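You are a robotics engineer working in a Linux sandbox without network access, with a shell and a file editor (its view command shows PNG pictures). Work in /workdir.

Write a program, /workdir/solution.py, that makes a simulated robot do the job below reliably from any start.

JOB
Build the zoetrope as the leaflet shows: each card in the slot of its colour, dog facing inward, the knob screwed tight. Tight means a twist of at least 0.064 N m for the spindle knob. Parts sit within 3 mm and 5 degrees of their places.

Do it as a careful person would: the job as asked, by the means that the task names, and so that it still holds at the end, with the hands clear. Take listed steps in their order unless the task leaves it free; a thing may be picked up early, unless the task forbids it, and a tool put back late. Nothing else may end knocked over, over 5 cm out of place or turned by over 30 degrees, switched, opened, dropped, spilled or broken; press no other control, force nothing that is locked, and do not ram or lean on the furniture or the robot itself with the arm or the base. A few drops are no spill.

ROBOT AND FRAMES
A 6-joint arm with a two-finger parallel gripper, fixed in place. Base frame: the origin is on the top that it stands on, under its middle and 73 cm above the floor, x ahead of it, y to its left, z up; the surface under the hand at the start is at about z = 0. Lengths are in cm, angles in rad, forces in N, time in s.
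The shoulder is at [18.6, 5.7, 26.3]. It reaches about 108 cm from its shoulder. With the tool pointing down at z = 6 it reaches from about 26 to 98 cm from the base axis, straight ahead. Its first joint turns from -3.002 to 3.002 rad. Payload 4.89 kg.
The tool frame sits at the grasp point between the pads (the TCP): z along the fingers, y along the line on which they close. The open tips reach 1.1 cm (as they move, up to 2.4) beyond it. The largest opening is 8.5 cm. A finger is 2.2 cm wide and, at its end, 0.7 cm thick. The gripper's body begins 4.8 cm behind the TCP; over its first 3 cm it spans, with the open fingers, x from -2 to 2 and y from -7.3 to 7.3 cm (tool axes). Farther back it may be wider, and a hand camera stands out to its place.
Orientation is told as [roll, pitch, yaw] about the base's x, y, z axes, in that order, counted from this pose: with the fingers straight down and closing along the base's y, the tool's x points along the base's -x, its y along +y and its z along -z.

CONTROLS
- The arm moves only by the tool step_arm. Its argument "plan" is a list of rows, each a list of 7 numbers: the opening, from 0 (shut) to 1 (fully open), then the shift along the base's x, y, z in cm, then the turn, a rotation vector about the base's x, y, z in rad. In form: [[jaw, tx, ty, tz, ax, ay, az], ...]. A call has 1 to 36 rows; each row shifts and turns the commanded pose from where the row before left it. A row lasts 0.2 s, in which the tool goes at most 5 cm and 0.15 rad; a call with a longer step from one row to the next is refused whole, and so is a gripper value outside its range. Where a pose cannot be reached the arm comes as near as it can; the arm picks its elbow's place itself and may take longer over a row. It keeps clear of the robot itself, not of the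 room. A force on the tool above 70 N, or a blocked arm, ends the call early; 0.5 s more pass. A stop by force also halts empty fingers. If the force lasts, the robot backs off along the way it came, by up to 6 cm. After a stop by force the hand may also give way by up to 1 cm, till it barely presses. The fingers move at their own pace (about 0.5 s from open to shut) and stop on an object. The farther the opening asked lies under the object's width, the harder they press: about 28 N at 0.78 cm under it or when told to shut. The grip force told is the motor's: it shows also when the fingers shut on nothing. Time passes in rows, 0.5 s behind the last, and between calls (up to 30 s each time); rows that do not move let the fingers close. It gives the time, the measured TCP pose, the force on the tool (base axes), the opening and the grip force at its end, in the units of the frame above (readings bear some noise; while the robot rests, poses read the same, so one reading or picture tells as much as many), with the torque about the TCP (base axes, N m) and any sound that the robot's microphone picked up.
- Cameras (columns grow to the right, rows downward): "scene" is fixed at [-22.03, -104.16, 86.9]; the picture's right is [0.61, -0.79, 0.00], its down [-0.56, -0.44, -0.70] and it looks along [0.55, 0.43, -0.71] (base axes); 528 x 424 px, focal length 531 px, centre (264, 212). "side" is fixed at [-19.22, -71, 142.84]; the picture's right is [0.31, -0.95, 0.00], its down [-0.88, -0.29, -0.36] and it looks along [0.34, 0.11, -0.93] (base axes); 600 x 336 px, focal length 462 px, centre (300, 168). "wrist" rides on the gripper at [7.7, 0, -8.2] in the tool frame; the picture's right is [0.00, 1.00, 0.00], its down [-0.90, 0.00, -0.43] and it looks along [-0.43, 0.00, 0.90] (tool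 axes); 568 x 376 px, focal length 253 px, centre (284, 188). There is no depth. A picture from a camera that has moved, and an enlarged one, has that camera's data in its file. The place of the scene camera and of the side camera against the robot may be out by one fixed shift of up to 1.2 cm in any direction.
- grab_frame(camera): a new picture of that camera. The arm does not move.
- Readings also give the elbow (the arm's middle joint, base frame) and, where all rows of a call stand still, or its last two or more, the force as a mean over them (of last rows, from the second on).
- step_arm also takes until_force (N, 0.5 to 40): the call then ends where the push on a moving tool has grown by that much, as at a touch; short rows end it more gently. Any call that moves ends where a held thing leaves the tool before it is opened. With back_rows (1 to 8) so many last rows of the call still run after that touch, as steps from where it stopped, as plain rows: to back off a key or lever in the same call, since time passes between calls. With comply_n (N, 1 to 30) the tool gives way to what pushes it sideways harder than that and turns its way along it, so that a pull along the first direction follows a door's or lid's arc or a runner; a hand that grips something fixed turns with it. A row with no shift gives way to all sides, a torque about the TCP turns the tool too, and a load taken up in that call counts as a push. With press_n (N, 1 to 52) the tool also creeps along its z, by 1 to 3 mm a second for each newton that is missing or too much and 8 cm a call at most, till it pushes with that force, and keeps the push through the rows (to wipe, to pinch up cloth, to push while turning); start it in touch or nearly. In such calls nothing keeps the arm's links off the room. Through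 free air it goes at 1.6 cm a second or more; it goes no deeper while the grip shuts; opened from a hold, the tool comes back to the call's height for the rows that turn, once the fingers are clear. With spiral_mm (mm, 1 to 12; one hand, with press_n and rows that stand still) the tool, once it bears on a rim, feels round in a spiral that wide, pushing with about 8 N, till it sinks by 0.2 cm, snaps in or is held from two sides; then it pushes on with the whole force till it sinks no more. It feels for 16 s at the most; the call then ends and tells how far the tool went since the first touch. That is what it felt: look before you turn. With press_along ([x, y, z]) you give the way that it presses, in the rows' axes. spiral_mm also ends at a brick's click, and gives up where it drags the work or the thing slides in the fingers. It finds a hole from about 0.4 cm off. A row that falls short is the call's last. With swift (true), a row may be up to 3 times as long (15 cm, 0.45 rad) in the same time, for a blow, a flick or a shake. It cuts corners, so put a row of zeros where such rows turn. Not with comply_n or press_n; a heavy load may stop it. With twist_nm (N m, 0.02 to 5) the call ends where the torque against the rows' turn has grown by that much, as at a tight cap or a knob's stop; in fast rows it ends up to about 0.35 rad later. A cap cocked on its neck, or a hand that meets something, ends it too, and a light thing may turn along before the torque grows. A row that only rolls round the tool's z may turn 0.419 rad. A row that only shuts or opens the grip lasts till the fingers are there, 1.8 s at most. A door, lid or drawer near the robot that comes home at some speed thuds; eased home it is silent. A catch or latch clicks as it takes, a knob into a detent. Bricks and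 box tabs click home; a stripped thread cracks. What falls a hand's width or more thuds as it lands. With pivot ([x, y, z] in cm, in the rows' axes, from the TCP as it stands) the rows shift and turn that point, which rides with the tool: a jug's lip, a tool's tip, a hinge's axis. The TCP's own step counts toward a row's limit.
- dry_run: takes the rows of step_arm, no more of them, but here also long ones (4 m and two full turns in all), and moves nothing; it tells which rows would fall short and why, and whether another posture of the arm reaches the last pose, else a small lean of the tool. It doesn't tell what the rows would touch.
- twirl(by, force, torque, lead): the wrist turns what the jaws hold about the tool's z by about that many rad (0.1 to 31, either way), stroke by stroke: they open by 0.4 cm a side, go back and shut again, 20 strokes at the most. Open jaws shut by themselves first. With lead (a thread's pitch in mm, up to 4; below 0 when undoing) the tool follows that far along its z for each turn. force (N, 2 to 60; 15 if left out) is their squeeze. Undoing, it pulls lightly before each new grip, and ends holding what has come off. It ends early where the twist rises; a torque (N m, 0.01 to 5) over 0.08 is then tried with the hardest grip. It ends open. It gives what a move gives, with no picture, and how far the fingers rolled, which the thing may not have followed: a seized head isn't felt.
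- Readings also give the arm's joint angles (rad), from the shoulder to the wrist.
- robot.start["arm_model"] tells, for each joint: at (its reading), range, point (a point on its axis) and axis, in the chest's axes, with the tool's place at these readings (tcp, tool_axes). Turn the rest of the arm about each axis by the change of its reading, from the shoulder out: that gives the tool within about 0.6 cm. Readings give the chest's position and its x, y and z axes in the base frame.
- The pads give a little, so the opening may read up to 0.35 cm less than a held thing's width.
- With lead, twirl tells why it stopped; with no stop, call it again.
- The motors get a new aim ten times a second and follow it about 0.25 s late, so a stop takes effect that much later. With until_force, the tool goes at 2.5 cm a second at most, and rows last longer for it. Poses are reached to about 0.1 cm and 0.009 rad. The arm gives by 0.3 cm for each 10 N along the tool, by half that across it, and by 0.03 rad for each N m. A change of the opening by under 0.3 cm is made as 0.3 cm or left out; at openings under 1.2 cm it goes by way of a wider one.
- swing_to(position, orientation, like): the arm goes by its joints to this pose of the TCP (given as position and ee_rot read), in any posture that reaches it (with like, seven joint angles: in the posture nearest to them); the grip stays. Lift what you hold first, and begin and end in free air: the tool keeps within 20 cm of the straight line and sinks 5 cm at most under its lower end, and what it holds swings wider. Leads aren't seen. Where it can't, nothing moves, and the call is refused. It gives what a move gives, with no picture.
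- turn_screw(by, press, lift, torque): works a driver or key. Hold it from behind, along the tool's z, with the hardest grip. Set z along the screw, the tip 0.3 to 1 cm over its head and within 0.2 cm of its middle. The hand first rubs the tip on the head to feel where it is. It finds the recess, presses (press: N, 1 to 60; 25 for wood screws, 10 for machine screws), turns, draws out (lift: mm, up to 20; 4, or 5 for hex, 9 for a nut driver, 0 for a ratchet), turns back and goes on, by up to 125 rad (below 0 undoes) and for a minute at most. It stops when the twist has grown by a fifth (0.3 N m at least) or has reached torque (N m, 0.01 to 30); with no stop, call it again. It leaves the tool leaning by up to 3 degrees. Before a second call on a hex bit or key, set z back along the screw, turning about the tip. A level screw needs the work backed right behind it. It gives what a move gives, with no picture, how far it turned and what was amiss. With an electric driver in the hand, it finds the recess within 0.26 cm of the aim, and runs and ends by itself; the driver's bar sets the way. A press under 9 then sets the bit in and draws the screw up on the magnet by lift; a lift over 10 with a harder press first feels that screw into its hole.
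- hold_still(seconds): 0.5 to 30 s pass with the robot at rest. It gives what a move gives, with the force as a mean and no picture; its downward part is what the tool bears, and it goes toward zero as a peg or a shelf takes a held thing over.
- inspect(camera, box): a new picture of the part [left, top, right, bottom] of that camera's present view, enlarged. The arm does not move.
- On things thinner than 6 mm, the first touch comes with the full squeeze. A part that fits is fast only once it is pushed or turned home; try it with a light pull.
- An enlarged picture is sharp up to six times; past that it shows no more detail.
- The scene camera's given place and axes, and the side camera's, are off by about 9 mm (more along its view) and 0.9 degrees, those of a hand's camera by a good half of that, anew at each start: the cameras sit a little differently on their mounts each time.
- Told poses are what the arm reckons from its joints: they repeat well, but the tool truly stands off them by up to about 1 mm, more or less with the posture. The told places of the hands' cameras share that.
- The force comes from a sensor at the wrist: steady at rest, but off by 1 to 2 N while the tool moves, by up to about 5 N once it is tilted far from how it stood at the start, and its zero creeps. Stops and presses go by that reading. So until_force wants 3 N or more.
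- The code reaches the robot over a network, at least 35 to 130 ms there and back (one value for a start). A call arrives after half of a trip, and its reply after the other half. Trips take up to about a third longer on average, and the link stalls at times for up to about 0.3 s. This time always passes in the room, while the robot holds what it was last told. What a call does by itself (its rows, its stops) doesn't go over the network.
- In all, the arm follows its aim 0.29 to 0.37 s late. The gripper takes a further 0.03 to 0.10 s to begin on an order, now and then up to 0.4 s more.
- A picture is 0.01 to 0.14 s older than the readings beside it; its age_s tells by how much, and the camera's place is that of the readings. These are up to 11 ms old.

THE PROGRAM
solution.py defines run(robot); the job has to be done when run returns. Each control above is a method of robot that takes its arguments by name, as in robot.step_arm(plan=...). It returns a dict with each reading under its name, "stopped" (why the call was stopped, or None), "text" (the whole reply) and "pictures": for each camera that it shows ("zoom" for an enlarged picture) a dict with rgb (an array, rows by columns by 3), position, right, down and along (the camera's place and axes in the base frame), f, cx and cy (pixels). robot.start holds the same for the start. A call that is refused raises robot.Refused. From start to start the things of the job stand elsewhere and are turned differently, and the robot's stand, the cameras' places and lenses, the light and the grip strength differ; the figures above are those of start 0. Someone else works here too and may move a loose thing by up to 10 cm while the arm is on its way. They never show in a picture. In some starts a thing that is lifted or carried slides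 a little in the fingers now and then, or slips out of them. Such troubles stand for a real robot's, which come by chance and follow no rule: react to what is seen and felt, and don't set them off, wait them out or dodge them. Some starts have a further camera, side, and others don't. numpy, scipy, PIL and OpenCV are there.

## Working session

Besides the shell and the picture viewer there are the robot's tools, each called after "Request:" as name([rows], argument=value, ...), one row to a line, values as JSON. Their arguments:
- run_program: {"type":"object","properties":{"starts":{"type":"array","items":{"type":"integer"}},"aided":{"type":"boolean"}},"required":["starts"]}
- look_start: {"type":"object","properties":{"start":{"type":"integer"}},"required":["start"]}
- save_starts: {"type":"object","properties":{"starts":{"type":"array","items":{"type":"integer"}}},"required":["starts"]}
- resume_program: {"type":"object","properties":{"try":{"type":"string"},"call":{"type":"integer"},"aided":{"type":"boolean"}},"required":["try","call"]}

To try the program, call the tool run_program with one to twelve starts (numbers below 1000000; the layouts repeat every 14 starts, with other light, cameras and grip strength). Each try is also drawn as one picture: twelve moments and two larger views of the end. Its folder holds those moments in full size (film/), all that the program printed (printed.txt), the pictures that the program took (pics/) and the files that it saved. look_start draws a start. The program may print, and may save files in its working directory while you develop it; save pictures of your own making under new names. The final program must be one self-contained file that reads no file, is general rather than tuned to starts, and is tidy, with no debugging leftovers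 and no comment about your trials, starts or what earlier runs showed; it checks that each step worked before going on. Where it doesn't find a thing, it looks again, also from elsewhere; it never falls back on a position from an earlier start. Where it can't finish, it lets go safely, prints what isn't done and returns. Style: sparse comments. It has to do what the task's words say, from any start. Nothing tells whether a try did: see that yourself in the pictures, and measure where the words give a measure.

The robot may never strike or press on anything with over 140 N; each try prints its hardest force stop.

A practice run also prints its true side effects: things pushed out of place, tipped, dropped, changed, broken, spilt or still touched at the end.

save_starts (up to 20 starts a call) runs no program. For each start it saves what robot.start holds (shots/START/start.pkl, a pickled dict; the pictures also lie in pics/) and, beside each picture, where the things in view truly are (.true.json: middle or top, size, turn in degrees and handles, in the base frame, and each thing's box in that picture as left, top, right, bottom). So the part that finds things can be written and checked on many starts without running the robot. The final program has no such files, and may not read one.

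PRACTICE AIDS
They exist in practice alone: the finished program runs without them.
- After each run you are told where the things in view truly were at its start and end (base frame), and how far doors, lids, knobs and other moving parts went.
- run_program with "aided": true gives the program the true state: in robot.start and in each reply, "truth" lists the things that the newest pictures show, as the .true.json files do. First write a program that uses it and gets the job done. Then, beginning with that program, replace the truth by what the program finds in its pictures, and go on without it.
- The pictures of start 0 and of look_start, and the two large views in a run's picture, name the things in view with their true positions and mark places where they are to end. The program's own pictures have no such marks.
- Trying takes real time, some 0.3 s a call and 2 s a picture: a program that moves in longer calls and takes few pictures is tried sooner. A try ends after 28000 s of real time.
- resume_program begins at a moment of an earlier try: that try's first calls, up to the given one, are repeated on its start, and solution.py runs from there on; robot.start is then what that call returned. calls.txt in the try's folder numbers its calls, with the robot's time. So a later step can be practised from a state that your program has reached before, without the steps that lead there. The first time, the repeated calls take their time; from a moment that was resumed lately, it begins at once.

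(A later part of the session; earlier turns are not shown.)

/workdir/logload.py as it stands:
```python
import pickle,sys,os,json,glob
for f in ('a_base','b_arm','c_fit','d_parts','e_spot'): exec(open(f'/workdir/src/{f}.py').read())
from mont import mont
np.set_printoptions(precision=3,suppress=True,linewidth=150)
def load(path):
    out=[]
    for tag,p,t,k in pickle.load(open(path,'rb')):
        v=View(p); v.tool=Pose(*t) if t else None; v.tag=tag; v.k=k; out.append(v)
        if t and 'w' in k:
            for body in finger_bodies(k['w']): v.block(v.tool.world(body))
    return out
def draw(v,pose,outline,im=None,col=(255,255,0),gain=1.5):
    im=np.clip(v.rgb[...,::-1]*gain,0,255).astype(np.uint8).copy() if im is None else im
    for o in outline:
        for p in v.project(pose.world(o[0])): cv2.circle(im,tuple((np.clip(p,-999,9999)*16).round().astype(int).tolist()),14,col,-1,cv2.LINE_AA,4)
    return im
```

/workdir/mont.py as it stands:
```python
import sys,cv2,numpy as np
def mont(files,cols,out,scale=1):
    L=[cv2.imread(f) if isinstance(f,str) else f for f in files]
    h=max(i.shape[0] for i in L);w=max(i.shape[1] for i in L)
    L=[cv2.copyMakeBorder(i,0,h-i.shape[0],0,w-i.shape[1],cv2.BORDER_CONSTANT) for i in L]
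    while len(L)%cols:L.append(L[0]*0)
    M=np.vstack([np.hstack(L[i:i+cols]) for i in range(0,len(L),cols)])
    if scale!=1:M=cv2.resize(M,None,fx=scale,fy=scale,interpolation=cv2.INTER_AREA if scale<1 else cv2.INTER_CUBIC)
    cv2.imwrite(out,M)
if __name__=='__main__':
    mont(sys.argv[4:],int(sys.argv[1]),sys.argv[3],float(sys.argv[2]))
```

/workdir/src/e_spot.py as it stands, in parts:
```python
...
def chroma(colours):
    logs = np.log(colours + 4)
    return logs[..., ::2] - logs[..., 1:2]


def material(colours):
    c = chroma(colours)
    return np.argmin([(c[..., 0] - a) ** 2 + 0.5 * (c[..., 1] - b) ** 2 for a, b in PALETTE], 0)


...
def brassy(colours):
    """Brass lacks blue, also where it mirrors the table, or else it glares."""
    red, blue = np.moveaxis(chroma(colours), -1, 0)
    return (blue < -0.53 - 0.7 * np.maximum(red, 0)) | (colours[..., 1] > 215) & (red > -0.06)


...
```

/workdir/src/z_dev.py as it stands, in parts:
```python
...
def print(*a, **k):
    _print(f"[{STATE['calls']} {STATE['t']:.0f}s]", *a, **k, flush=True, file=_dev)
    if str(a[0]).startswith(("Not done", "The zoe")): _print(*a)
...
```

```bash
cd /workdir; cat src/d_parts.py; sed -n 175,446p src/e_spot.py
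```

```text
SPINDLE_TOP = 8.2
TIGHT = 0.064
SLOT_RADIUS, SLOT_FLOOR, SLOT_TOP = 6.79, 0.6, 2.0
CARD_HALF, CARD_THICK, CARD_TALL, CARD_BAND = 2.5, 0.3, 7.8, 1.65
CARD_TOP = box(np.linspace(-CARD_HALF, CARD_HALF, 6), (0.0,), (CARD_TALL,))


def foot_shape(eye):
    return [silhouette([(6.29, 0.15), (6.36, 1.1)], eye, "red")]


def collar_shape(eye):
    return [silhouette(PROFILES[COLLAR], eye, "brass")]


def knob_shape(eye):
    return [silhouette(PROFILES[KNOB], eye, "brass")]


def near_collar_shape(eye):
    return collar_shape(eye) + [circle(1.195, 1.8, "any", count=36), circle(0.513, 1.8, "any", count=28)]


def near_knob_shape(eye):
    return knob_shape(eye) + [circle(1.09, 2.39, "any", count=40)]


def washer_shape(eye, kind="white"):
    return [silhouette([(1.3, 0.0), (1.3, 0.3)], eye, kind),
            silhouette([(0.432, 0.06), (0.432, 0.27)], eye, kind, True, 24)]


def shaded_washer_shape(eye):
    return washer_shape(eye, "any")


def ring_shape(eye):
    return [silhouette([(8.09, 0.0), (8.09, 1.3)], eye, "red"),
            silhouette([(6.31, 0.72), (6.26, 1.24)], eye, "red", True)]


def sector(k):
    return standing((0, 0), 0.62, -k * PI / 4)


def sector_shape(eye):
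    edges, slope = [], math.tan(PI / 8)
    for k in range(8):
        s = sector(k)
        edges.append(segment(s.world([3.6, -1.1, 0]), s.world([3.6, 1.1, 0]), -s.axes[:, 0], "step", 8))
        for side in (1, -1):
            ends = [s.world([x, side * (x * slope - 0.2), 0]) for x in (3.8, 4.9)]
            edges.append(segment(*ends, side * s.axes[:, 1], "step", 5))
    return edges


def slot(k):
    """Where card k stands on the turntable; a card's y axis leaves its picture side."""
    return standing(SLOT_RADIUS * heading(-k * PI / 4), SLOT_FLOOR, PI / 2 - k * PI / 4)


def card_outline(low, high, eye, kind):
    """The edges that bound a card between two heights, as seen from `eye`."""
    edges, bounds = [], np.array([(-CARD_HALF, -CARD_THICK / 2, low), (CARD_HALF, CARD_THICK / 2, high)])
    for i in range(3):
        j, k = (i + 1) % 3, (i + 2) % 3
        for a in (0, 1):
            for b in (0, 1):
                corner, out = bounds[0].copy(), np.zeros(3)
                corner[j], corner[k], out[j], out[k] = bounds[a, j], bounds[b, k], 2 * a - 1, 2 * b - 1
                facing = (eye - corner) * out
                if facing[j] * facing[k] < 0:
                    way = np.eye(3)[i] * (bounds[1, i] - bounds[0, i])
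                    normal = np.cross(way, corner - eye)
                    normal *= np.sign(normal @ out) / norm(normal)
                    inset = min(0.3, 0.12 / norm(way))
                    count = int(np.clip(norm(way) * 3, 3, 14))
                    edges.append(segment(corner + inset * way, corner + (1 - inset) * way, normal, kind, count))
    return edges


def band_shape(eye):
    return card_outline(CARD_TALL - CARD_BAND, CARD_TALL, eye, "step")


def card_shape(eye):
    return band_shape(eye) + card_outline(0.0, CARD_TALL - CARD_BAND, eye, "any")


def held_card_shape(eye):
    """Of a card seen edge on: the near lower corner, the start of the band and the far upper corner."""
    near = math.copysign(CARD_HALF, eye[0])
    return [segment([x, -0.06, z], [x, 0.06, z], UP, "any", 5)
            for x, z in ((near, 0.0), (near, CARD_TALL - CARD_BAND), (-near, CARD_TALL))]


def carried(shape, pose):
    """A shape in the axes in which `pose` places it."""
    return lambda eye: [(pose.world(points), along @ pose.axes.T, out @ pose.axes.T, kind)
                        for points, along, out, kind in shape(pose.local(eye))]


class Part:
    """`width` is what the jaws span, `tips` where the fingertips go above the underside."""

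    def __init__(self, name, shape, held_shape, radius, tall, width, tips, rest=0.0):
        self.name, self.shape, self.held_shape = name, shape, held_shape
        self.radius, self.tall, self.width, self.tips, self.rest = radius, tall, width, tips, rest

    def hull(self, margin=0.0):
        if self.shape is band_shape:
            sides = [(-half - margin, half + margin) for half in (CARD_HALF, CARD_THICK / 2)]
            return box(*sides, (-margin, CARD_TALL + margin))
        return drum(self.radius + margin, -margin, self.tall + margin)


COLOUR_NAMES = ("red", "orange", "yellow", "green", "teal", "blue", "purple", "pink")
COLLAR = Part("collar", collar_shape, near_collar_shape, 1.2, 1.8, 2.4, 0.3)
WASHER = Part("washer", washer_shape, shaded_washer_shape, 1.3, 0.3, 2.6, -0.25, 2.1)
TURNTABLE = Part("turntable", sector_shape, sector_shape, 7.95, 2.0, 2.8, 1.0)
KNOB = Part("knob", knob_shape, near_knob_shape, 1.5, 2.4, 2.95, 0.8)
RING = Part("ring", ring_shape, ring_shape, 8.1, 1.3, 1.85, 0.2)
CARDS = [Part(f"{colour} card", band_shape, held_card_shape, CARD_HALF, CARD_TALL, CARD_THICK, 4.9, 1.6)
         for colour in COLOUR_NAMES]
PROFILES = {COLLAR: [(1.195, 0.03), (1.195, 1.8)], KNOB: [(1.11, 0.0), (1.475, 1.15), (1.475, 2.175), (1.09, 2.4)]}
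FOOT_TOP, COLLAR_TOP, TURNTABLE_SEAT, HUB_TOP, KNOB_SEAT, RING_SEAT = 2.0, 3.8, 4.1, 6.9, 7.25, 11.65
            x = solve(misfits, x, (2, 2, 0.5, 0.4 * lying, 0.1 * lying), tolerance)
        error = np.minimum(np.abs(misfits(x)), 0.3).mean() + 0.04 * abs(x[2]) + 0.01 * lying
        if error < best[0]:
            best = error, placed(x) if kind is part else None
    print("   brass", round(best[0], 3))  # dev
    return best[1]


def fit_card(card, views, rough):
    """The pose of a card near `rough` that may stand askew, or None."""
    k, band = CARDS.index(card), Pose(UP * (CARD_TALL - 1))
    corners = box((-CARD_HALF, CARD_HALF), (-CARD_THICK / 2, CARD_THICK / 2), (1 - CARD_BAND, 1))
    x, rough = np.zeros(6), rough * band
    misfit = patch_misfit(views, lambda colours: material(colours) == k, rough.at)
    for tolerance in (1.5, 0.4, 0.15) if misfit else ():
        x = solve(lambda d: misfit(rough.nudged(d).world(corners)), x, (1, 1, 0.5, 0.03, 0.1, 0.2), tolerance)
    near = rough.nudged(x)
    shape, fits = carried(band_shape, band.inverse()), []
    for upright in (standing(near.at, rough.at[2], near.yaw), rough):
        slides = [upright.nudged([x, y, 0, 0, 0, a]) for x, y, a in grid((0.6, 0.15), (0.5, 0.06), (0.12, 0.02))]
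        fits += [fit(views, shape, guess, (0.3, 0.3, 0.05, 0.003, 0.003, 0.05), (0.12, 0.08, 0.06))
                 for guess in [upright] + [likeliest(view, shape, slides) for view in views]]
    pose, quality = max(fits, key=lambda result: result[1])
    askew, askew_quality = fit(views, shape, near, (0.3, 0.3, 0.3, 0.03, 0.05, 0.05), (0.2, 0.1, 0.06))
    if askew_quality > quality + 0.1:
        pose, quality = askew, askew_quality
    pose = pose * band.inverse()
    return pose if quality > 0.55 and band_colour(views, pose) == k else None


def card_signs(view, card):
    """Maps of where a picture has the band's colour, has not, is plain, and is plain and dark."""
    k, kind, light = CARDS.index(card), material(view.smooth), view.smooth[..., 1]
    hue = np.exp(-np.sum((chroma(view.smooth) - PALETTE[k]) ** 2, -1) / 0.25) * np.where(kind == k, 1.0, 0.7)
    plain = np.isin(kind, (WHITE, WOOD))
    signs = np.dstack([hue, 1 - hue, plain, plain & (light < 0.6 * np.median(light))]).astype(np.float32)
    signs[view.cover > 0] = 0.3, 0.7, 0.5, 0.4
    return cv2.GaussianBlur(signs, (0, 0), 1.0).reshape(-1, 4)


def fit_fallen_card(card, views, xy):
    """The pose of a card that lies near `xy` in any attitude, but for which face is which; or None."""
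    def agreement(points, sign):
        pixels = [np.clip(view.project(points).round(), 0, view.size - 1).astype(int) @ [1, view.size[0]]
                  for view in views]
        return np.mean([layers[where, sign].mean(-1) for layers, where in zip(signs, pixels)], 0)

    signs, band = [card_signs(view, card) for view in views], Pose(UP * (CARD_BAND / 2 - CARD_TALL))
    round_band = np.vstack([box((-2.9, 2.9), (0,), (6.5, 7.5)), box((-2, 2), (0,), (5.7, 8.2))])
    marks = (box((-2.1, -1.2, 1.2, 2.1), (0,), (6.5, 7.45)), round_band,
             box((-2, -1, 1, 2), (0,), (2.0, 5.5)), box((-2.1, -0.7, 0.7, 2.1), (0,), (0.35, 1.0)))
    cells = grid((16, 0.5), (16, 0.5), (6, 0.5)) + vec(xy, 6)
    cells = cells[np.argsort(-agreement(cells[:, None] + box(*[(-0.15, 0.15)] * 3), 0))[:150]].repeat(100, 0)
    best, rng = (1.2, None), np.random.default_rng(0)
    for tilts in ((0.0, 0.05), (0.1, 0.45), (0.5, 1.2), (1.2, 1.6), (1.5, 2.1)):
        at, angles = cells, rng.uniform((0, tilts[0], 0), (2 * PI, tilts[1], PI), cells.shape)
        for size in 0.75 ** np.arange(9):
            axes = Rotation.from_euler("ZXZ", angles).as_matrix()
            points = [band.world(spots) @ axes.transpose(0, 2, 1) + at[:, None] for spots in marks]
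            match = sum(weight * agreement(points[sign], sign) for sign, weight in enumerate((0.4, 0.2, 0.15, 0.25)))
            match -= 0.3 * np.maximum(-np.hstack(points[::3])[..., 2].min(1), 0)
            order = np.argsort(-match)[:100].repeat(20)
            guess = Pose(at[order[0]], axes[order[0]])
            at = rng.normal(at[order], 0.5 * size)
            angles = rng.normal(angles[order], 0.15 * size)
            angles[:, 1] = np.clip(angles[:, 1], *tilts)
        pose, quality = fit(views, carried(card_shape, band), guess, [0.3] * 3 + [0.1] * 3, (0.5, 0.35, 0.25, 0.15))
        if quality + match.max() > best[0] and band_colour(views, pose * band) == CARDS.index(card):
            best = quality + match.max(), pose * band, quality
    return best[1] and levelled(views, *best[1:])


def levelled(views, pose, quality):
    """A card's pose with those of its edges level that look nearly so."""
    centre = Pose(UP * CARD_TALL / 2)
    pose, shape = pose * centre, carried(card_shape, centre.inverse())
    for slope in (0.25, 0.12, 0.06):
        up = pose.axes[2] * (np.abs(pose.axes[2]) > slope)
        guess = pose.nudged([0, 0, 0, *np.cross(up / norm(up), pose.axes[2])])
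        turns = 0.1 * ((up != 0) if np.count_nonzero(up) == 1 else (up == 0))
        level, level_quality = fit(views, shape, guess, [0.3] * 3 + list(turns), (0.35, 0.25, 0.15))
        print("   level", slope, np.round(pose.axes[2], 2), round(quality, 2), round(level_quality, 2), level.at)  # dev
        if level_quality > quality - 0.08:
            return level * centre.inverse()
    return pose * centre.inverse()


def fit_held_card(view, card, held, knocked):
    """How a card, last known as `held`, sits in the fingers, or None. It may have slid or, if `knocked`, tipped."""
    pads = view.tool * Pose([0.0, 0.0, 1.6])
    inside = pads.inverse() * view.tool * held
    shape, down = carried(held_card_shape, inside), -pads.axes[2]
    steps = np.array([0.05, 0.12, 0.25, 0.45, -0.05, -0.12, -0.25, -0.45])[:, None]
    across = [2 * steps * down, -steps * down, steps * [1, 0, 0]]
    points = np.array([edge[0][2] + way for edge, way in zip(shape(pads.local(view.eye.at)), across)])
    view.cover[:], best = 0, (0.5, None)
    for spans, handicap in ((((0, 1), (1.7, 0.04), (0, 1)), 0.0), (((1.2, 0.06), (1.7, 0.06), (0.24, 0.02)), 0.2)):
        x, z, pitch = (grid(*spans) + [0, 1.1, 0]).T[..., None, None]
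        moved = np.stack([points[..., 0] * np.cos(pitch) + points[..., 2] * np.sin(pitch) + x + z * down[0],
                          points[..., 1] + 0 * x,
                          points[..., 2] * np.cos(pitch) - points[..., 0] * np.sin(pitch) + z * down[2]], -1)
        colours = np.concatenate([view.sample(part) for part in np.array_split(view.project(pads.world(moved)), 4)])
        level = np.exp(-np.sum((chroma(colours) - PALETTE[CARDS.index(card)]) ** 2, -1) / 0.4)
        light = colours[:, 0].sum(-1)
        level[:, 0] = np.tanh(np.log(light / (light[:, 4:].mean(-1, keepdims=True) + 1) + 0.1))
        change = level[..., :4].mean(-1) - level[..., 4:].mean(-1)
        i = np.argmax(change @ [1.0, 2.0, 1.0] - (0.3 * np.abs(x) + 0.05 * np.abs(z) + np.abs(pitch)).ravel())
        guess = pads.nudged([x.flat[i] + z.flat[i] * down[0], 0, z.flat[i] * down[2], 0, pitch.flat[i], 0])
        pose, quality = fit([view], shape, guess, (0.04, 0, 0.2, 0, 0.008, 0), (0.12, 0.08, 0.05))
        if change[i, 1] > 0.15 and quality - handicap > best[0]:
            best = quality - handicap, view.tool.inverse() * pose * inside
        if best[0] > (0.8 if knocked else 0.5):
            break
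    return best[1]


def fit_hold(view, part, held):
    """How a round part, last known as `held`, sits in the fingers, or None."""
    pads, pose = view.tool * Pose([0.0, 0.0, 1.6]), view.tool * held
    if part is TURNTABLE:
        spins = [pose.nudged([0, 0, z, 0, 0, a]) for z, a in grid((1.2, 0.15), (0.34, 0.02))]
        pose = likeliest(view, part.shape, spins)
    inside = pads.inverse() * pose
    shape, reaches = carried(part.held_shape, inside), (0.12, 0.08, 0.05)
    if part is WASHER:
        slides, spread = grid((0.8, 0.05), (0, 1), (0, 1)), (0.2, 0.1, 0.003, 0, 0.001, 0)
    elif part.radius < 5:
        slides, spread = grid((0.6, 0.06), (1.3, 0.06), (0.18, 0.06)), (0.2, 0.1, 0.2, 0, 0.1, 0)
    else:
        slides = grid((0.6, 0.06), (1.0, 0.1), (0.18, 0.03))
        spread = (0.3, 0.3, 0.3, 0.1, 0.1, 0.1 if part is TURNTABLE else 0)
        reaches = (0.3, 0.15, 0.08)
    guesses = [pads.nudged([x, 0, z, 0, pitch, 0]) for x, z, pitch in slides]
    guess = likeliest(view, shape, guesses, np.abs(slides) @ [0.1, 0.04, 0.3])
    pose, quality = fit([view], shape, guess, spread, reaches)
    return view.tool.inverse() * pose * inside if quality > (0.6 if part is WASHER else 0.4) else None


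def hand_points(opening):
    """Points, in tool axes, on the lowest faces of the fingers, the gripper and its camera."""
    def patch(x, y, z):
        return box(*[np.linspace(*side, 2 + int(abs(side[1] - side[0]) / 1.5)) for side in (x, y)], (z,))

    tip, gap = tip_reach(opening), opening / 2
    half = np.vstack([patch((-1.1, 1.1), (gap, gap + 0.8), tip), patch((-1.5, 1.5), (gap + 0.8, gap + 2.4), tip - 3.0),
                      patch((-2.0, 2.0), (0.0, 7.3), -4.8), patch((4.0, 10.3), (0.0, 2.4), -6.3)])
    return np.vstack([half, half * [1, -1, 1], drum(4.2, -9, -13), drum(4.8, -17, -21)])


class Bench:
    """What has been seen on the table."""

    HALF, CELL = 66.0, 0.6

    def __init__(self, middle):
        self.middle = np.array(middle[:2])
        self.sightings, self.false = [], []
        self.bare = self.cells = self.walls = self.outline = None

    def note(self, view):
        found = spot_small(view) if view.tool else {}
        found[RING] = spot_ring(view, self.middle, self.HALF)
        found[TURNTABLE] = spot_turntable(view, self.middle, self.HALF)
        fresh = [(part, score, pose, view.scale(pose.at)) for part, seen in found.items() for score, pose in seen
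                 if not any(part is other and norm(pose.at[:2] - xy) < reach for other, xy, reach in self.false)]
        self.sightings += fresh
        if view.tool:
            plan = Plan(view, self.middle, self.HALF, 0.0, self.CELL)
            bare = cv2.medianBlur((plan.material == TABLE).astype(np.uint8), 3) > 0
            steep = np.linalg.norm(plan.points[..., :2] - view.eye.at[:2], axis=-1) < 0.6 * view.eye.at[2]
            before = np.zeros_like(bare) if self.bare is None else self.bare
            self.bare, self.cells = np.where(plan.seen, bare | before & ~steep, before), plan.points[..., :2]
            table = cv2.medianBlur(self.bare.astype(np.uint8), 9)
            _, labels, sizes, _ = cv2.connectedComponentsWithStats(table)
            wide = self.cells[(table > 0) & (sizes[labels, cv2.CC_STAT_AREA] > 300)]
            self.outline = cv2.convexHull(np.vstack([wide, self.middle + drum(20, 0, 0)[:, :2]]).astype(np.float32))
            depth = self.inland(table == 0)
            heights = np.where(self.inland(depth < 12) < 17, np.minimum(2.5 * depth, 27), 0)
            self.walls = cv2.dilate(heights, np.ones((3, 3)))
        return list(filter(self.real, fresh))

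    def real(self, sighting):
        """Whether a sighting can be a part, and not its picture on the leaflet."""
        part, _, pose, _ = sighting
        return part not in (WASHER, COLLAR, KNOB) or self.openness(pose.at, 6.0) > 0.15

    def inland(self, mask):
        return self.CELL * cv2.distanceTransform(mask.astype(np.uint8), cv2.DIST_L2, 3)

    def inward(self, xy):
        """A point, drawn toward the foot until the hand over it is clear of walls at the table's edge."""
        if self.outline is None:
            return xy
        way = np.linspace(xy, self.middle, 2 + int(norm(xy - self.middle)))
        return next(p for p in way if cv2.pointPolygonTest(self.outline, tuple(p), True) > 14)

    def headroom(self, points):
        """How far points have to rise to pass over the leaflet and other large things."""
        cells = np.clip((points[:, :2] - self.cells[0, 0]) / self.CELL, 0, len(self.cells) - 1).round().astype(int)
        return max(0.0, float((self.walls[cells[:, 1], cells[:, 0]] + 1 - points[:, 2]).max()))

    def best(self, part):
        """Where a part most likely is; things near the foot are preferred to those of other kits."""
        def merit(group):
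            return min(sum(s[0] for s in group), 3) * math.exp(-norm(group[0][1].at[:2] - self.middle) / 25)

        seen = [s[1:] for s in self.sightings
                if s[0] is part and norm(s[2].at[:2] - self.middle) < self.HALF and self.real(s)]
        groups = [[other for other in seen if norm(other[1].at - pose.at) < 3] for _, pose, _ in seen]
        if not groups:
            return None
        group = max(groups, key=merit)
        return max(reversed(group), key=lambda s: min(s[2], 8))[1]

    def forget(self, part, pose, reach=3.5):
        self.sightings = [s for s in self.sightings if s[0] is not part or norm(s[2].at[:2] - pose.at[:2]) > reach]

    def move(self, part, pose, new_pose):
        self.forget(part, pose)
        self.sightings.append((part, 1.0, new_pose, 8.0))

    def rule_out(self, part, pose, reach=2.0):
        self.forget(part, pose, reach)
        self.false.append((part, pose.at[:2], reach))

    def vacate(self, corners):
        """Counts the table under a body as bare, if that lies flat on it."""
        if corners[:, 2].max() < 1.5:
            outline = cv2.convexHull(((corners[:, :2] - self.cells[0, 0]) / self.CELL).round().astype(np.int32))
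            self.bare = cv2.fillConvexPoly(self.bare.astype(np.uint8), outline, 1) > 0

    def openness(self, xy, radius):
        """The share of bare table round a point."""
        near = np.linalg.norm(self.cells - xy[:2], axis=-1) < radius
        return float(self.bare[near].mean()) if near.any() else 0.0

    def clearings(self, handicaps):
        """Places on the bare table, the roomiest and nearest to the foot first."""
        room = np.minimum(self.inland(self.bare), 11.0)
        merit = room - 0.12 * np.linalg.norm(self.cells - self.middle, axis=-1) - handicaps
        merit[room < 5.5] = -np.inf
        while np.isfinite(merit.max()):
            xy = self.cells.reshape(-1, 2)[merit.argmax()]
            merit[np.linalg.norm(self.cells - xy, axis=-1) < 7] = -np.inf
            yield xy

    def obstacles(self, xy, spare):
        """Top points of what stands round a place, save within `spare` of it. Wide things are taken to be tall."""
        distance = np.linalg.norm(self.cells - xy[:2], axis=-1)
        taken = ~self.bare & (distance > spare)
        height = np.clip(1.4 * self.inland(taken), 2.8, 27)
        keep = taken & (distance < spare + 20)
        cards = [pose.world(CARD_TOP) for pose in filter(None, map(self.best, CARDS))]
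        return np.vstack([np.column_stack([self.cells[keep], height[keep]]), *cards])


def gaps(tool, hand, obstacles):
    """How far each nearby obstacle is from the hand."""
    points = tool.world(hand)
    obstacles = obstacles[np.linalg.norm(obstacles[:, :2] - tool.at[:2], axis=1) < 20]
    apart = np.hypot(points[:, None, 0] - obstacles[:, 0], points[:, None, 1] - obstacles[:, 1])
    return np.maximum(apart, points[:, None, 2] - obstacles[:, 2]).min(0)


def clearance(tool, hand, obstacles):
    """The least gap between the hand and the obstacles, up to 2 cm."""
    return float(gaps(tool, hand, obstacles).min(initial=2.0))


def crowding(tool, hand, obstacles):
    """How much of the obstacles lies in the hand's way."""
    return float(np.maximum(1.6 - gaps(tool, hand, obstacles), 0).sum())
```

```bash
cd /workdir; sed -n 143,166p runs/054_start15/calls.txt | cut -c1-220; ls runs/054_start15 | head; sed -n 1,83p src/z_dev.py | head -90
```

```text
143 185.3 s dry_run
144 185.5 s dry_run
145 185.6 s dry_run
146 185.8 s dry_run
147 185.9 s dry_run
148 194.0 s step_arm
149 195.2 s step_arm
150 198.8 s step_arm
151 200.0 s step_arm
152 201.2 s step_arm
153 202.4 s step_arm
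154 203.7 s step_arm
155 204.9 s step_arm
156 206.1 s step_arm
157 208.7 s step_arm
158 213.3 s step_arm
159 214.8 s step_arm
160 216.2 s step_arm
161 217.8 s step_arm
162 219.4 s step_arm
163 221.4 s step_arm
164 222.8 s step_arm
165 224.5 s step_arm
166 225.9 s step_arm
calls.txt
dev.txt
film
film.png
log.pkl
pics
printed.txt
solution.py


# ---- development logging ----
import pickle, inspect as _inspect, time as _time
np.set_printoptions(precision=2, suppress=True, linewidth=200)
LOG, STATE = [], {"calls": 0, "t": 0, "truth": {}}
_print = print
_dev = open("dev.txt", "w")
def print(*a, **k):
    _print(f"[{STATE['calls']} {STATE['t']:.0f}s]", *a, **k, flush=True, file=_dev)
    if str(a[0]).startswith(("Not done", "The zoe")): _print(*a)
class Spy:
    def __init__(s, robot): s.robot = robot; s.start = robot.start; s.Refused = robot.Refused
    def __getattr__(s, n):
        f = getattr(s.robot, n)
        def g(**k):
            r = f(**k); STATE["calls"] += 1; STATE["t"] = r.get("time_s", STATE["t"])
            for t in r.get("truth", []): STATE["truth"].setdefault(t["name"], {})
            if "truth" in r and r.get("pictures"): STATE["last"] = r["truth"]
            extra = [l for l in r["text"].split("\n") if n == "step_arm" and not l.startswith(("time_s", "position", "ee_rot", "wrist_force", "mean force", "torque", "width", "finger_force", "joint", "elbow", "chest", "truth", "stops so far"))]
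            if STATE["calls"] > 1500 + STATE.get("extra", 0): raise RuntimeError("too long")
            if extra: print("   !", [e[:70] for e in extra], r["position"], "F", r["wrist_force"], "w", r["width"])
            return r
        return g
_look = Arm.look
def look(self, points=None):
    v = _look(self, points); v.call = STATE["calls"]
    v.entry = dict(w=self.width, call=v.call, truth=STATE.get("last"), fits=[])
    tag = "/".join(f.function for f in _inspect.stack(0)[1:5] if f.function not in ("look", "g", "wrapped"))
    LOG.append((tag, dict(rgb=v.rgb, f=v.f, cx=v.centre[0] + .5, cy=v.centre[1] + .5, position=v.eye.at, right=v.eye.axes[:, 0], down=v.eye.axes[:, 1], along=v.eye.axes[:, 2]), (v.tool.at, v.tool.axes), v.entry))
    return v
Arm.look = look
_fit = fit
def fit(views, shape, guess, spread, reaches):
    p, q = _fit(views, shape, guess, spread, reaches)
    for v in views:
        v.entry["fits"].append((q, np.vstack([p.world(o[0]) for o in shape(p.local(v.eye.at))])))
    if len(views) < 3: print("     fit", shape.__name__, p.at, f"q={q:.2f}")
    return p, q
def wrap_method(name, after=None):
    f = getattr(Builder, name)
    def wrapped(self, *a, **k):
        before = self.held
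        if not after: print(" >", name, *[getattr(x, "name", getattr(x, "at", x)) for x in a if not callable(x)])
        r = f(self, *a, **k)
        if after: after(self, before, r, a)
        return r
    setattr(Builder, name, wrapped)
_recover = Builder.recover
def recover(self):
    part = self.part
    _recover(self)
    if part:
        self.overlook(self.arm.tool.at)
        for t in STATE.get("last", []):
            if norm(np.array(t["centre"][:2]) - self.arm.tool.at[:2]) < 16: print("   NOTE after", part.name, "|", t["name"], t["centre"], t["tilt"]) if (t["tilt"] > 1 or part.name.split()[-1] in t["name"] and "card" not in t["name"]) else 0
Builder.recover = recover
def _held(self, before, r, a):
    d = before.inverse() * self.held
    print("     hold change", self.held.at - before.at, np.degrees(rotvec(self.held.axes @ before.axes.T)), "w", self.arm.width)
    LOG[-1][3]["held"] = (self.held.at, self.held.axes); LOG[-1][3]["held0"] = (before.at, before.axes); LOG[-1][3]["part"] = self.part.name
    if STATE.get("last"):
        p = self.arm.tool * self.held
        mid = p.world([0, 0, {"turntable": 1.4}.get(self.part.name, self.part.tall / 2)])
        t = min(STATE["last"], key=lambda t: norm(t["centre"] - mid)); print("     truth", t["name"], t["centre"] - mid, "tilt", t["tilt"], "mine", round(np.degrees(math.acos(min(1, p.axes[2, 2]))), 1))
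for n in ("thread", "fit_knob", "set_card", "set_ring", "search", "survey", "refind_foot", "draw_near", "spin", "recover", "take", "stand_up", "take_lightly"): wrap_method(n)
wrap_method("plan_stray_grip", lambda s, b, r, a: print("   edge grip", r[1].at, r[1].axes[:, 2], r[0].local(r[1].at)))
wrap_method("lift", lambda s, b, r, a: print("   lifted", s.arm.width, s.arm.reply["finger_force"]))
wrap_method("plan_clearing", lambda s, b, r, a: print("   clearing", r.at, r.axes[2], yaw_and_lean((r * a[1]).axes)))
wrap_method("threaded", lambda s, b, r, a: print("   threaded", a[0].name, r))
wrap_method("measure_hold", _held)
wrap_method("lower", lambda s, b, r, a: print("     lower", np.round(a[0], 2), r, round(s.underside(), 2), s.arm.force))
wrap_method("locate", lambda s, b, r, a: print("   located", a[0].name, r.at, round(np.degrees(r.yaw))))
wrap_method("plan_grip", lambda s, b, r, a: print("   grip", r and (r.at, round(s.arm.roll(r.at, yaw_and_lean(r.axes)[0]), 2), yaw_and_lean(r.axes)[1])))
wrap_method("calibrate", lambda s, b, r, a: print("   calibrated", s.foot.at, s.arm.mount.at))
def run(robot):
    t0 = _time.process_time()
    try: Builder(Spy(robot)).build()
    except Exception:
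        import traceback; print(traceback.format_exc()); _print("CRASH")
    finally:
        print("cpu", round(_time.process_time() - t0))
        pickle.dump(LOG, open("log.pkl", "wb"))
```

```bash
cd /workdir; awk '/^\[14[23] /,/^\[170 /' runs/054_start15/dev.txt | cut -c1-220 | head -40; echo; awk '/^\[14[34] /,/^\[168 /' runs/054_start17/dev.txt | cut -c1-220 | head -30; sed -n 128,181p src/e_spot.py
```

```text
[142 184s]    brass 0.039
[142 184s]    fallen (array([ 40.37, -54.55,   1.22]), array([-0.  ,  1.  , -0.02]))
[143 184s]    edge grip [ 39.9  -54.27   3.07] [ 0.02 -0.01 -1.  ] [0.   1.86 1.4 ]
[147 184s]    clearing [ 12.18 -42.65   1.2 ] [-0.  1. -0.] (-1.0471975511965979, array([ 0., -0.]))
[147 184s]  > take_lightly collar [ 41.15 -55.     1.24] [ 39.9  -54.27   3.07]
[163 221s] Trouble with collar: it slipped out of the fingers
[165 224s]    ! ['heard: thud'] [39.95, -54.31, 15.03] F [0.3, -0.3, 0.1] w 3.53
[169 231s]    NOTE after collar | bearing collar [40.2, -54.4, 1.1] 90
[172 232s]    located collar [ 40.31 -54.56   0.  ] 0
[172 232s]  > stand_up collar [ 40.31 -54.56   0.  ]
[184 247s]    brass 0.041
[184 247s]    fallen (array([ 40.19, -54.46,   1.17]), array([0.  , 1.  , 0.03]))
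[185 247s]    edge grip [ 41.74 -55.35   2.54] [-0.59  0.34 -0.73] [0.   1.32 2.72]
[192 247s]    clearing [ 12.63 -43.43   0.  ] [-0. -0.  1.] (2.0943951023931953, array([-0.39,  0.68]))
[192 247s]  > take_lightly collar [ 39.42 -54.01   1.14] [ 41.74 -55.35   2.54]
[202 271s]    ! ['stopped in row 18: the force on the tool changed by as much as was ask'] [41.8, -55.32, 2.41] F [-0.1, -0.4, -0.1] w 3.38
[208 280s] Trouble with collar: it slipped out of the fingers
[210 283s]    ! ['heard: thud'] [41.84, -55.35, 15.0] F [-0.4, -0.6, -0.5] w 3.53
[214 287s]    NOTE after collar | bearing collar [40.2, -54.4, 1.1] 90
[217 289s]    located collar [ 40.39 -54.53   0.  ] 0
[217 289s]  > stand_up collar [ 40.39 -54.53   0.  ]
[229 303s]    brass 0.037
[229 303s]    fallen (array([ 40.19, -54.45,   1.16]), array([0.  , 1.  , 0.02]))
[230 303s]    edge grip [ 40.59 -54.68   3.03] [ 0.02 -0.01 -1.  ] [-0.    1.86  1.4 ]
[234 303s]    clearing [ 12.18 -42.65   1.2 ] [-0.  1. -0.] (2.0943951023931953, array([ 0., -0.]))
[234 303s]  > take_lightly collar [ 39.4  -54.     1.14] [ 40.59 -54.68   3.03]
[250 341s] Trouble with collar: it slipped out of the fingers
[256 351s]    NOTE after collar | bearing collar [40.2, -54.4, 1.1] 90
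[259 352s]    located collar [ 40.35 -54.56   0.  ] 0
[259 352s]  > stand_up collar [ 40.35 -54.56   0.  ]
[271 367s]    brass 0.04
[271 367s]    fallen (array([ 40.23, -54.5 ,   1.16]), array([ 0.  ,  1.  , -0.02]))
[272 367s]    edge grip [ 39.17 -53.91   2.87] [ 0.33 -0.19 -0.92] [0.   1.74 2.08]
[276 367s]    clearing [ 12.18 -42.65   1.2 ] [0. 1. 0.] (-1.047197551196598, array([-0.19,  0.32]))
[276 367s]  > take_lightly collar [ 41.02 -54.93   1.18] [ 39.17 -53.91   2.87]
[287 400s]    lifted 2.2 12.1
[291 415s]    ! ['stopped in row 16: the force on the tool changed by as much as was ask'] [13.23, -44.47, 2.65] F [-0.6, -0.4, 0.2] w 2.2
[291 415s]      lower 0.6 False 1.15 [-0.6 -0.4  0.2]
[306 436s]    brass 0.036
[306 436s]    fallen (array([ 12.66, -43.53,   1.22]), array([ 0.,  1., -0.]))

[143 178s]    brass 0.06
[143 178s]    fallen (array([ 28.67, -49.44,   1.13]), array([0., 1., 0.]))
[144 178s]    edge grip [ 29.65 -50.96   2.49] [-0.38  0.59 -0.71] [-0.    1.36  2.72]
[145 178s]    clearing [ 29.06 -60.16   0.  ] [-0. -0.  1.] (-1.047197551196598, array([ 0.39, -0.68]))
[145 178s]  > take_lightly collar [ 28.18 -48.68   1.12] [ 29.65 -50.96   2.49]
[155 200s]    ! ['stopped in row 13: the force on the tool changed by as much as was ask'] [29.65, -50.96, 2.44] F [-2.0, -2.8, 2.5] w 3.37
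[161 209s] Trouble with collar: it slipped out of the fingers
[163 212s]    ! ['heard: thud'] [29.71, -50.98, 15.12] F [-1.6, -3.2, 2.1] w 3.52
[167 216s]    NOTE after collar | bearing collar [28.6, -49.5, 1.1] 90
[170 218s]    located collar [ 28.77 -49.69   0.  ] 0
[170 218s]  > stand_up collar [ 28.77 -49.69   0.  ]
[182 232s]    brass 0.062
[182 232s]    fallen (array([ 28.68, -49.53,   1.15]), array([ 0.,  1., -0.]))
[183 232s]    edge grip [ 29.28 -50.55   2.89] [-0.19  0.31 -0.93] [-0.    1.74  2.08]
[184 232s]    clearing [ 27.56 -60.76   1.2 ] [-0.  1.  0.] (2.9307718182940634e-16, array([-0.37,  0.  ]))
[184 232s]  > take_lightly collar [ 28.22 -48.76   1.15] [ 29.28 -50.55   2.89]
[194 255s]    ! ['stopped in row 19: the force on the tool changed by as much as was ask'] [29.27, -50.55, 2.57] F [-0.3, -1.8, 1.5] w 3.37
[200 264s] Trouble with collar: it slipped out of the fingers
[202 267s]    ! ['heard: thud'] [29.29, -50.55, 15.16] F [-0.9, -1.5, 0.2] w 3.52
[206 270s]    NOTE after collar | bearing collar [28.7, -49.6, 1.1] 90
[209 271s]    located collar [ 28.84 -49.74   0.  ] 0
[209 271s]  > stand_up collar [ 28.84 -49.74   0.  ]
[221 286s]    brass 0.058
[221 286s]    fallen (array([ 28.74, -49.6 ,   1.14]), array([0.  , 1.  , 0.02]))
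[222 286s]    edge grip [ 28.97 -50.01   3.01] [ 0.01 -0.01 -1.  ] [0.   1.86 1.4 ]
[223 286s]    clearing [ 27.56 -60.76   1.2 ] [-0.  1.  0.] (-3.141592653589793, array([-0.,  0.]))
[223 286s]  > take_lightly collar [ 28.28 -48.82   1.12] [ 28.97 -50.01   3.01]
[226 301s]    ! ['stopped in row 15: the force on the tool changed by as much as was ask'] [28.87, -50.07, 7.23] F [0.2, -0.7, 1.0] w 3.43
[226 301s] Trouble with collar: the hand met something on its way down
[230 306s]  > search collar
    readings = []
    for out, heights in ((0.0, (CARD_TALL,)), (CARD_THICK / 2, (CARD_TALL - 0.5, CARD_TALL - 1.0))):
        spots = [box(np.linspace(-2, 2, 9), (out * np.sign(pose.local(view.eye.at)[1]),), heights) for view in views]
        colours = np.concatenate([view.sample(view.project(pose.world(points))) for view, points in zip(views, spots)])
        apart = np.linalg.norm(PALETTE[:8] - np.median(chroma(colours), 0), axis=1)
        readings.append((np.diff(np.sort(apart))[0], int(apart.argmin())))
    return max(readings)[1]


def brassy(colours):
    """Brass lacks blue, also where it mirrors the table, or else it glares."""
    red, blue = np.moveaxis(chroma(colours), -1, 0)
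    return (blue < -0.53 - 0.7 * np.maximum(red, 0)) | (colours[..., 1] > 215) & (red > -0.06)


def patch_misfit(views, belongs, point):
    """A function that tells how far a body's outline lies from the patches of some colours at a point; or None."""
    ways, patches = np.array([heading(a * PI / 12) for a in range(24)]).T, []
    for view in views:
        mask = cv2.morphologyEx(belongs(view.smooth).astype(np.uint8), cv2.MORPH_OPEN, np.ones((3, 3)))
        outlines = cv2.findContours(mask, cv2.RETR_EXTERNAL, cv2.CHAIN_APPROX_NONE)[0]
        middle, reach = tuple(view.project(point)), 2 * view.scale(point)
        near = [outline for outline in outlines if cv2.pointPolygonTest(outline, middle, True) > -reach]
        patches += [(view, (max(near, key=cv2.contourArea)[:, 0] @ ways).max(0))] if near else []

    def misfit(corners):
        return np.concatenate([((view.project(corners) @ ways).max(0) - extent) / view.scale(point)
                               for view, extent in patches])

    return misfit if patches else None


def fit_fallen_brass(part, views, xy):
    """The pose of a collar or knob that lies near `xy` in any attitude, or None."""
    def placed(x):
        axes = Rotation.from_euler("ZX", x[3:] + start).as_matrix()
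        return Pose(vec(xy[:2] + x[:2] - axes[:2, 2] * kind.tall / 2, x[2] - (corners @ axes[2]).min()), axes)

    def misfits(x):
        return misfit(placed(x).world(corners))

    misfit, best = patch_misfit(views, brassy, vec(xy, 1.3)), (0.14, None)
    starts = [(0.0, 0.0)] + [(a * PI / 3, PI / 2) for a in range(6)]
    for kind, start in [*itertools.product(PROFILES, starts), (KNOB, (0.0, PI))] if misfit else ():
        corners = np.array([vec(radius * heading(a * PI / 16), z) for radius, z in PROFILES[kind] for a in range(32)])
        x, lying = np.zeros(5), start[1] == PI / 2
        for tolerance in (1.5, 0.4, 0.1):
            x = solve(misfits, x, (2, 2, 0.5, 0.4 * lying, 0.1 * lying), tolerance)
        error = np.minimum(np.abs(misfits(x)), 0.3).mean() + 0.04 * abs(x[2]) + 0.01 * lying
        if error < best[0]:
            best = error, placed(x) if kind is part else None
    print("   brass", round(best[0], 3))  # dev
    return best[1]
```

```bash
cd /workdir; grep -E "brass|fallen|located" runs/054_start19/dev.txt | cut -c1-120 | head -14; RAW=1 python lv.py 054_start19 /tmp/a.png 3 92-104 2>&1 | tail -3; cat lv.py | head -30
```

```text
[65 68s]    located collar [ 31.04 -62.76   0.  ] 0
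[92 101s]    located collar [ 31.73 -53.74   0.  ] 0
[104 114s]    brass 0.022
[104 114s]    fallen None
[112 125s]    located collar [ 23.57 -58.14   0.  ] 0
[124 139s]    brass 0.14
[124 139s]    fallen None
[132 156s]    located collar [ 23.62 -58.09   0.  ] 0
[144 169s]    brass 0.14
[144 169s]    fallen None
[152 179s]    located collar [ 23.58 -58.14   0.  ] 0
[164 193s]    brass 0.14
[164 193s]    fallen None
[175 207s]    located collar [ 23.6  -58.16   0.  ] 0
# usage: lv.py run out cols call1 call2 ... | tag:xyz  (draws fits)
from logload import *
run,out,cols=sys.argv[1:4]
V=load(glob.glob(f'runs/{run}*/log.pkl')[0])
sel=[]
for a in sys.argv[4:]:
    if a=='list':
        for v in V: print(v.k['call'],v.tag,[round(f[0],2) for f in v.k['fits']])
    elif a.startswith('tag:'): sel+=[v for v in V if v.tag.startswith(a[4:])]
    elif '-' in a:
        lo,hi=map(int,a.split('-')); sel+=[v for v in V if lo<=v.k['call']<=hi]
    else: sel+=[min(V,key=lambda v:abs(v.k['call']-int(a)))]
ims=[]
for v in sel:
    im=np.clip(v.rgb[...,::-1]*1.3,0,255).astype(np.uint8).copy()
    if not os.environ.get('RAW'):
      for (q,pts),col in zip(v.k['fits'],[(255,255,0),(0,255,255),(255,0,255),(0,255,0)]*9):
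        for p in v.project(pts): cv2.circle(im,tuple((np.clip(p,-999,9999)*16).round().astype(int).tolist()),14,col,-1,cv2.LINE_AA,4)
    im=cv2.resize(im,(568,376))
    cv2.putText(im,f"{v.k['call']} {v.tag[:34]} {[round(f[0],2) for f in v.k['fits']][:4]}",(4,14),0,0.45,(255,255,255),1,cv2.LINE_AA)
    ims.append(im)
if ims: mont(ims,int(cols),out)
```

```bash
cd /workdir; RAW=1 python lv.py 054_start19 /tmp/a.png 3 113-124 2>&1 | tail -3
```

```text
(no output)
```

View /tmp/a.png

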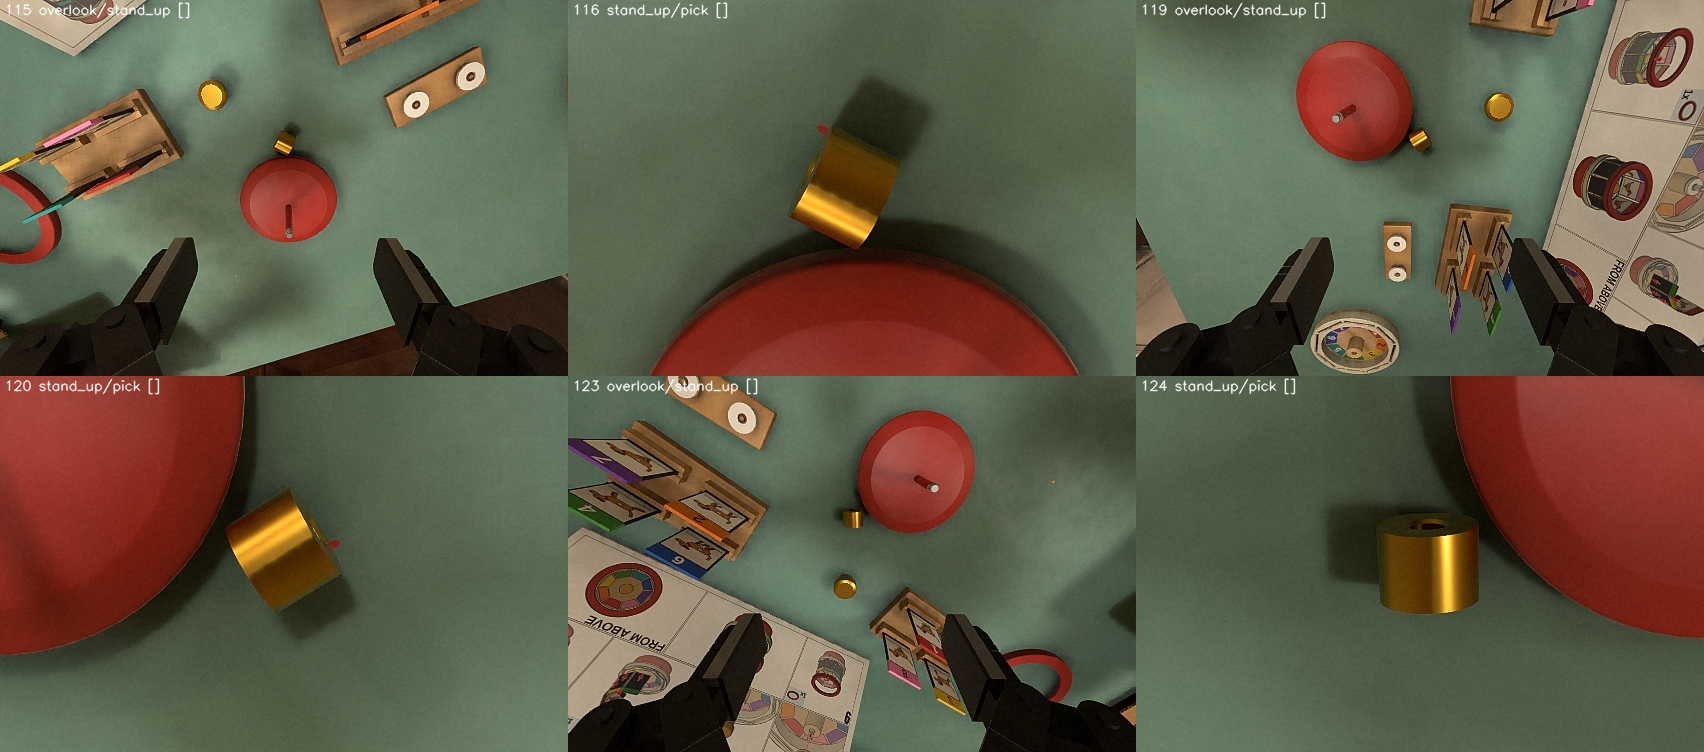

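```bash
cd /workdir; cat t_brass.py; cat > /tmp/m.py <<'E'
from logload import *
V=load(glob.glob('runs/054_start19/log.pkl')[0])
ims=[]
for c in (116,120,124):
    v=min(V,key=lambda v:abs(v.k['call']-c))
    m=brassy(v.smooth); im=v.rgb[...,::-1].copy(); im[m]=(255,0,255); ims.append(im)
    ch=chroma(v.smooth); print(np.percentile(ch[m][:,0],[1,10,50,90,99]))
    print(' red', np.percentile(ch[material(v.smooth)==0],[1,10,50,90,99],axis=0).T)
mont(ims,3,'/tmp/a.png')
E
PYTHONPATH=.:$PYTHONPATH python /tmp/m.py; grep -n "def chroma" -A8 src/*.py | head -30; grep -n "PALETTE =" -A4 src/*.py
```

```text
import io,contextlib
from logload import *
import logload; logload.TH=eval(sys.argv[2]) if len(sys.argv)>2 else 0
for run in sorted(glob.glob('runs/'+sys.argv[1]+'_*')):
    V=[v for v in load(run+'/log.pkl') if v.tag.startswith('stand_up')]; last=None; out=[]
    for i in range(0,len(V)-2,3):
        vs=V[i:i+3]; xy=np.mean([v.on_level(v.size/2,1.3) for v in vs],0)
        T=[t for t in vs[0].k['truth'] if ('knob' in t['name'] or 'collar' in t['name']) and norm(np.array(t['centre'][:2])-xy[:2])<3]
        if not T or T[0]['centre']==last: continue
        last=T[0]['centre']; part=KNOB if 'knob' in T[0]['name'] else COLLAR
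        with contextlib.redirect_stdout(io.StringIO()) as o: p=fit_fallen_brass(part,vs,xy)
        out.append(f"{part.name[0]}{T[0]['tilt']}>"+(f"{np.degrees(np.arccos(p.axes[2,2])):.0f} d{norm(p.world(UP*part.tall/2)-T[0]['centre']):.2f}" if p else "None")+" e"+o.getvalue().split()[-1])
    print(run[5:],' | '.join(out))
[-0.065 -0.005  0.346  0.54   0.815]
 red [[ 0.839  0.958  1.134  1.238  1.296]
 [-0.627 -0.505 -0.364 -0.2   -0.173]]
[-0.053  0.032  0.347  0.558  0.896]
 red [[ 0.862  0.91   1.111  1.224  1.292]
 [-0.592 -0.507 -0.327 -0.164 -0.135]]
[-0.063 -0.012  0.3    0.509  0.795]
 red [[ 0.865  0.903  1.073  1.204  1.253]
 [-0.533 -0.43  -0.306 -0.16  -0.132]]
src/e_spot.py:9:def chroma(colours):
src/e_spot.py-10-    logs = np.log(colours + 4)
src/e_spot.py-11-    return logs[..., ::2] - logs[..., 1:2]
src/e_spot.py-12-
src/e_spot.py-13-
src/e_spot.py-14-def material(colours):
src/e_spot.py-15-    c = chroma(colours)
src/e_spot.py-16-    return np.argmin([(c[..., 0] - a) ** 2 + 0.5 * (c[..., 1] - b) ** 2 for a, b in PALETTE], 0)
src/e_spot.py-17-
src/e_spot.py:4:PALETTE = np.array([(1.1, -0.33), (0.8, -1.3), (0.27, -1.55), (-0.5, -1.05), (-0.85, -0.2), (-0.33, 0.45), (0.6, 0.52),
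src/e_spot.py-5-                    (0.65, 0.1), (-0.15, -0.2), (0.12, -0.2), (0.33, -0.5), (0.5, -0.8), (0.28, -1.0)], np.float32)
src/e_spot.py-6-YELLOW, TABLE, WHITE, WOOD, SHADED_WOOD, BRASS = 2, 8, 9, 10, 11, 12
src/e_spot.py-7-
src/e_spot.py-8-
```

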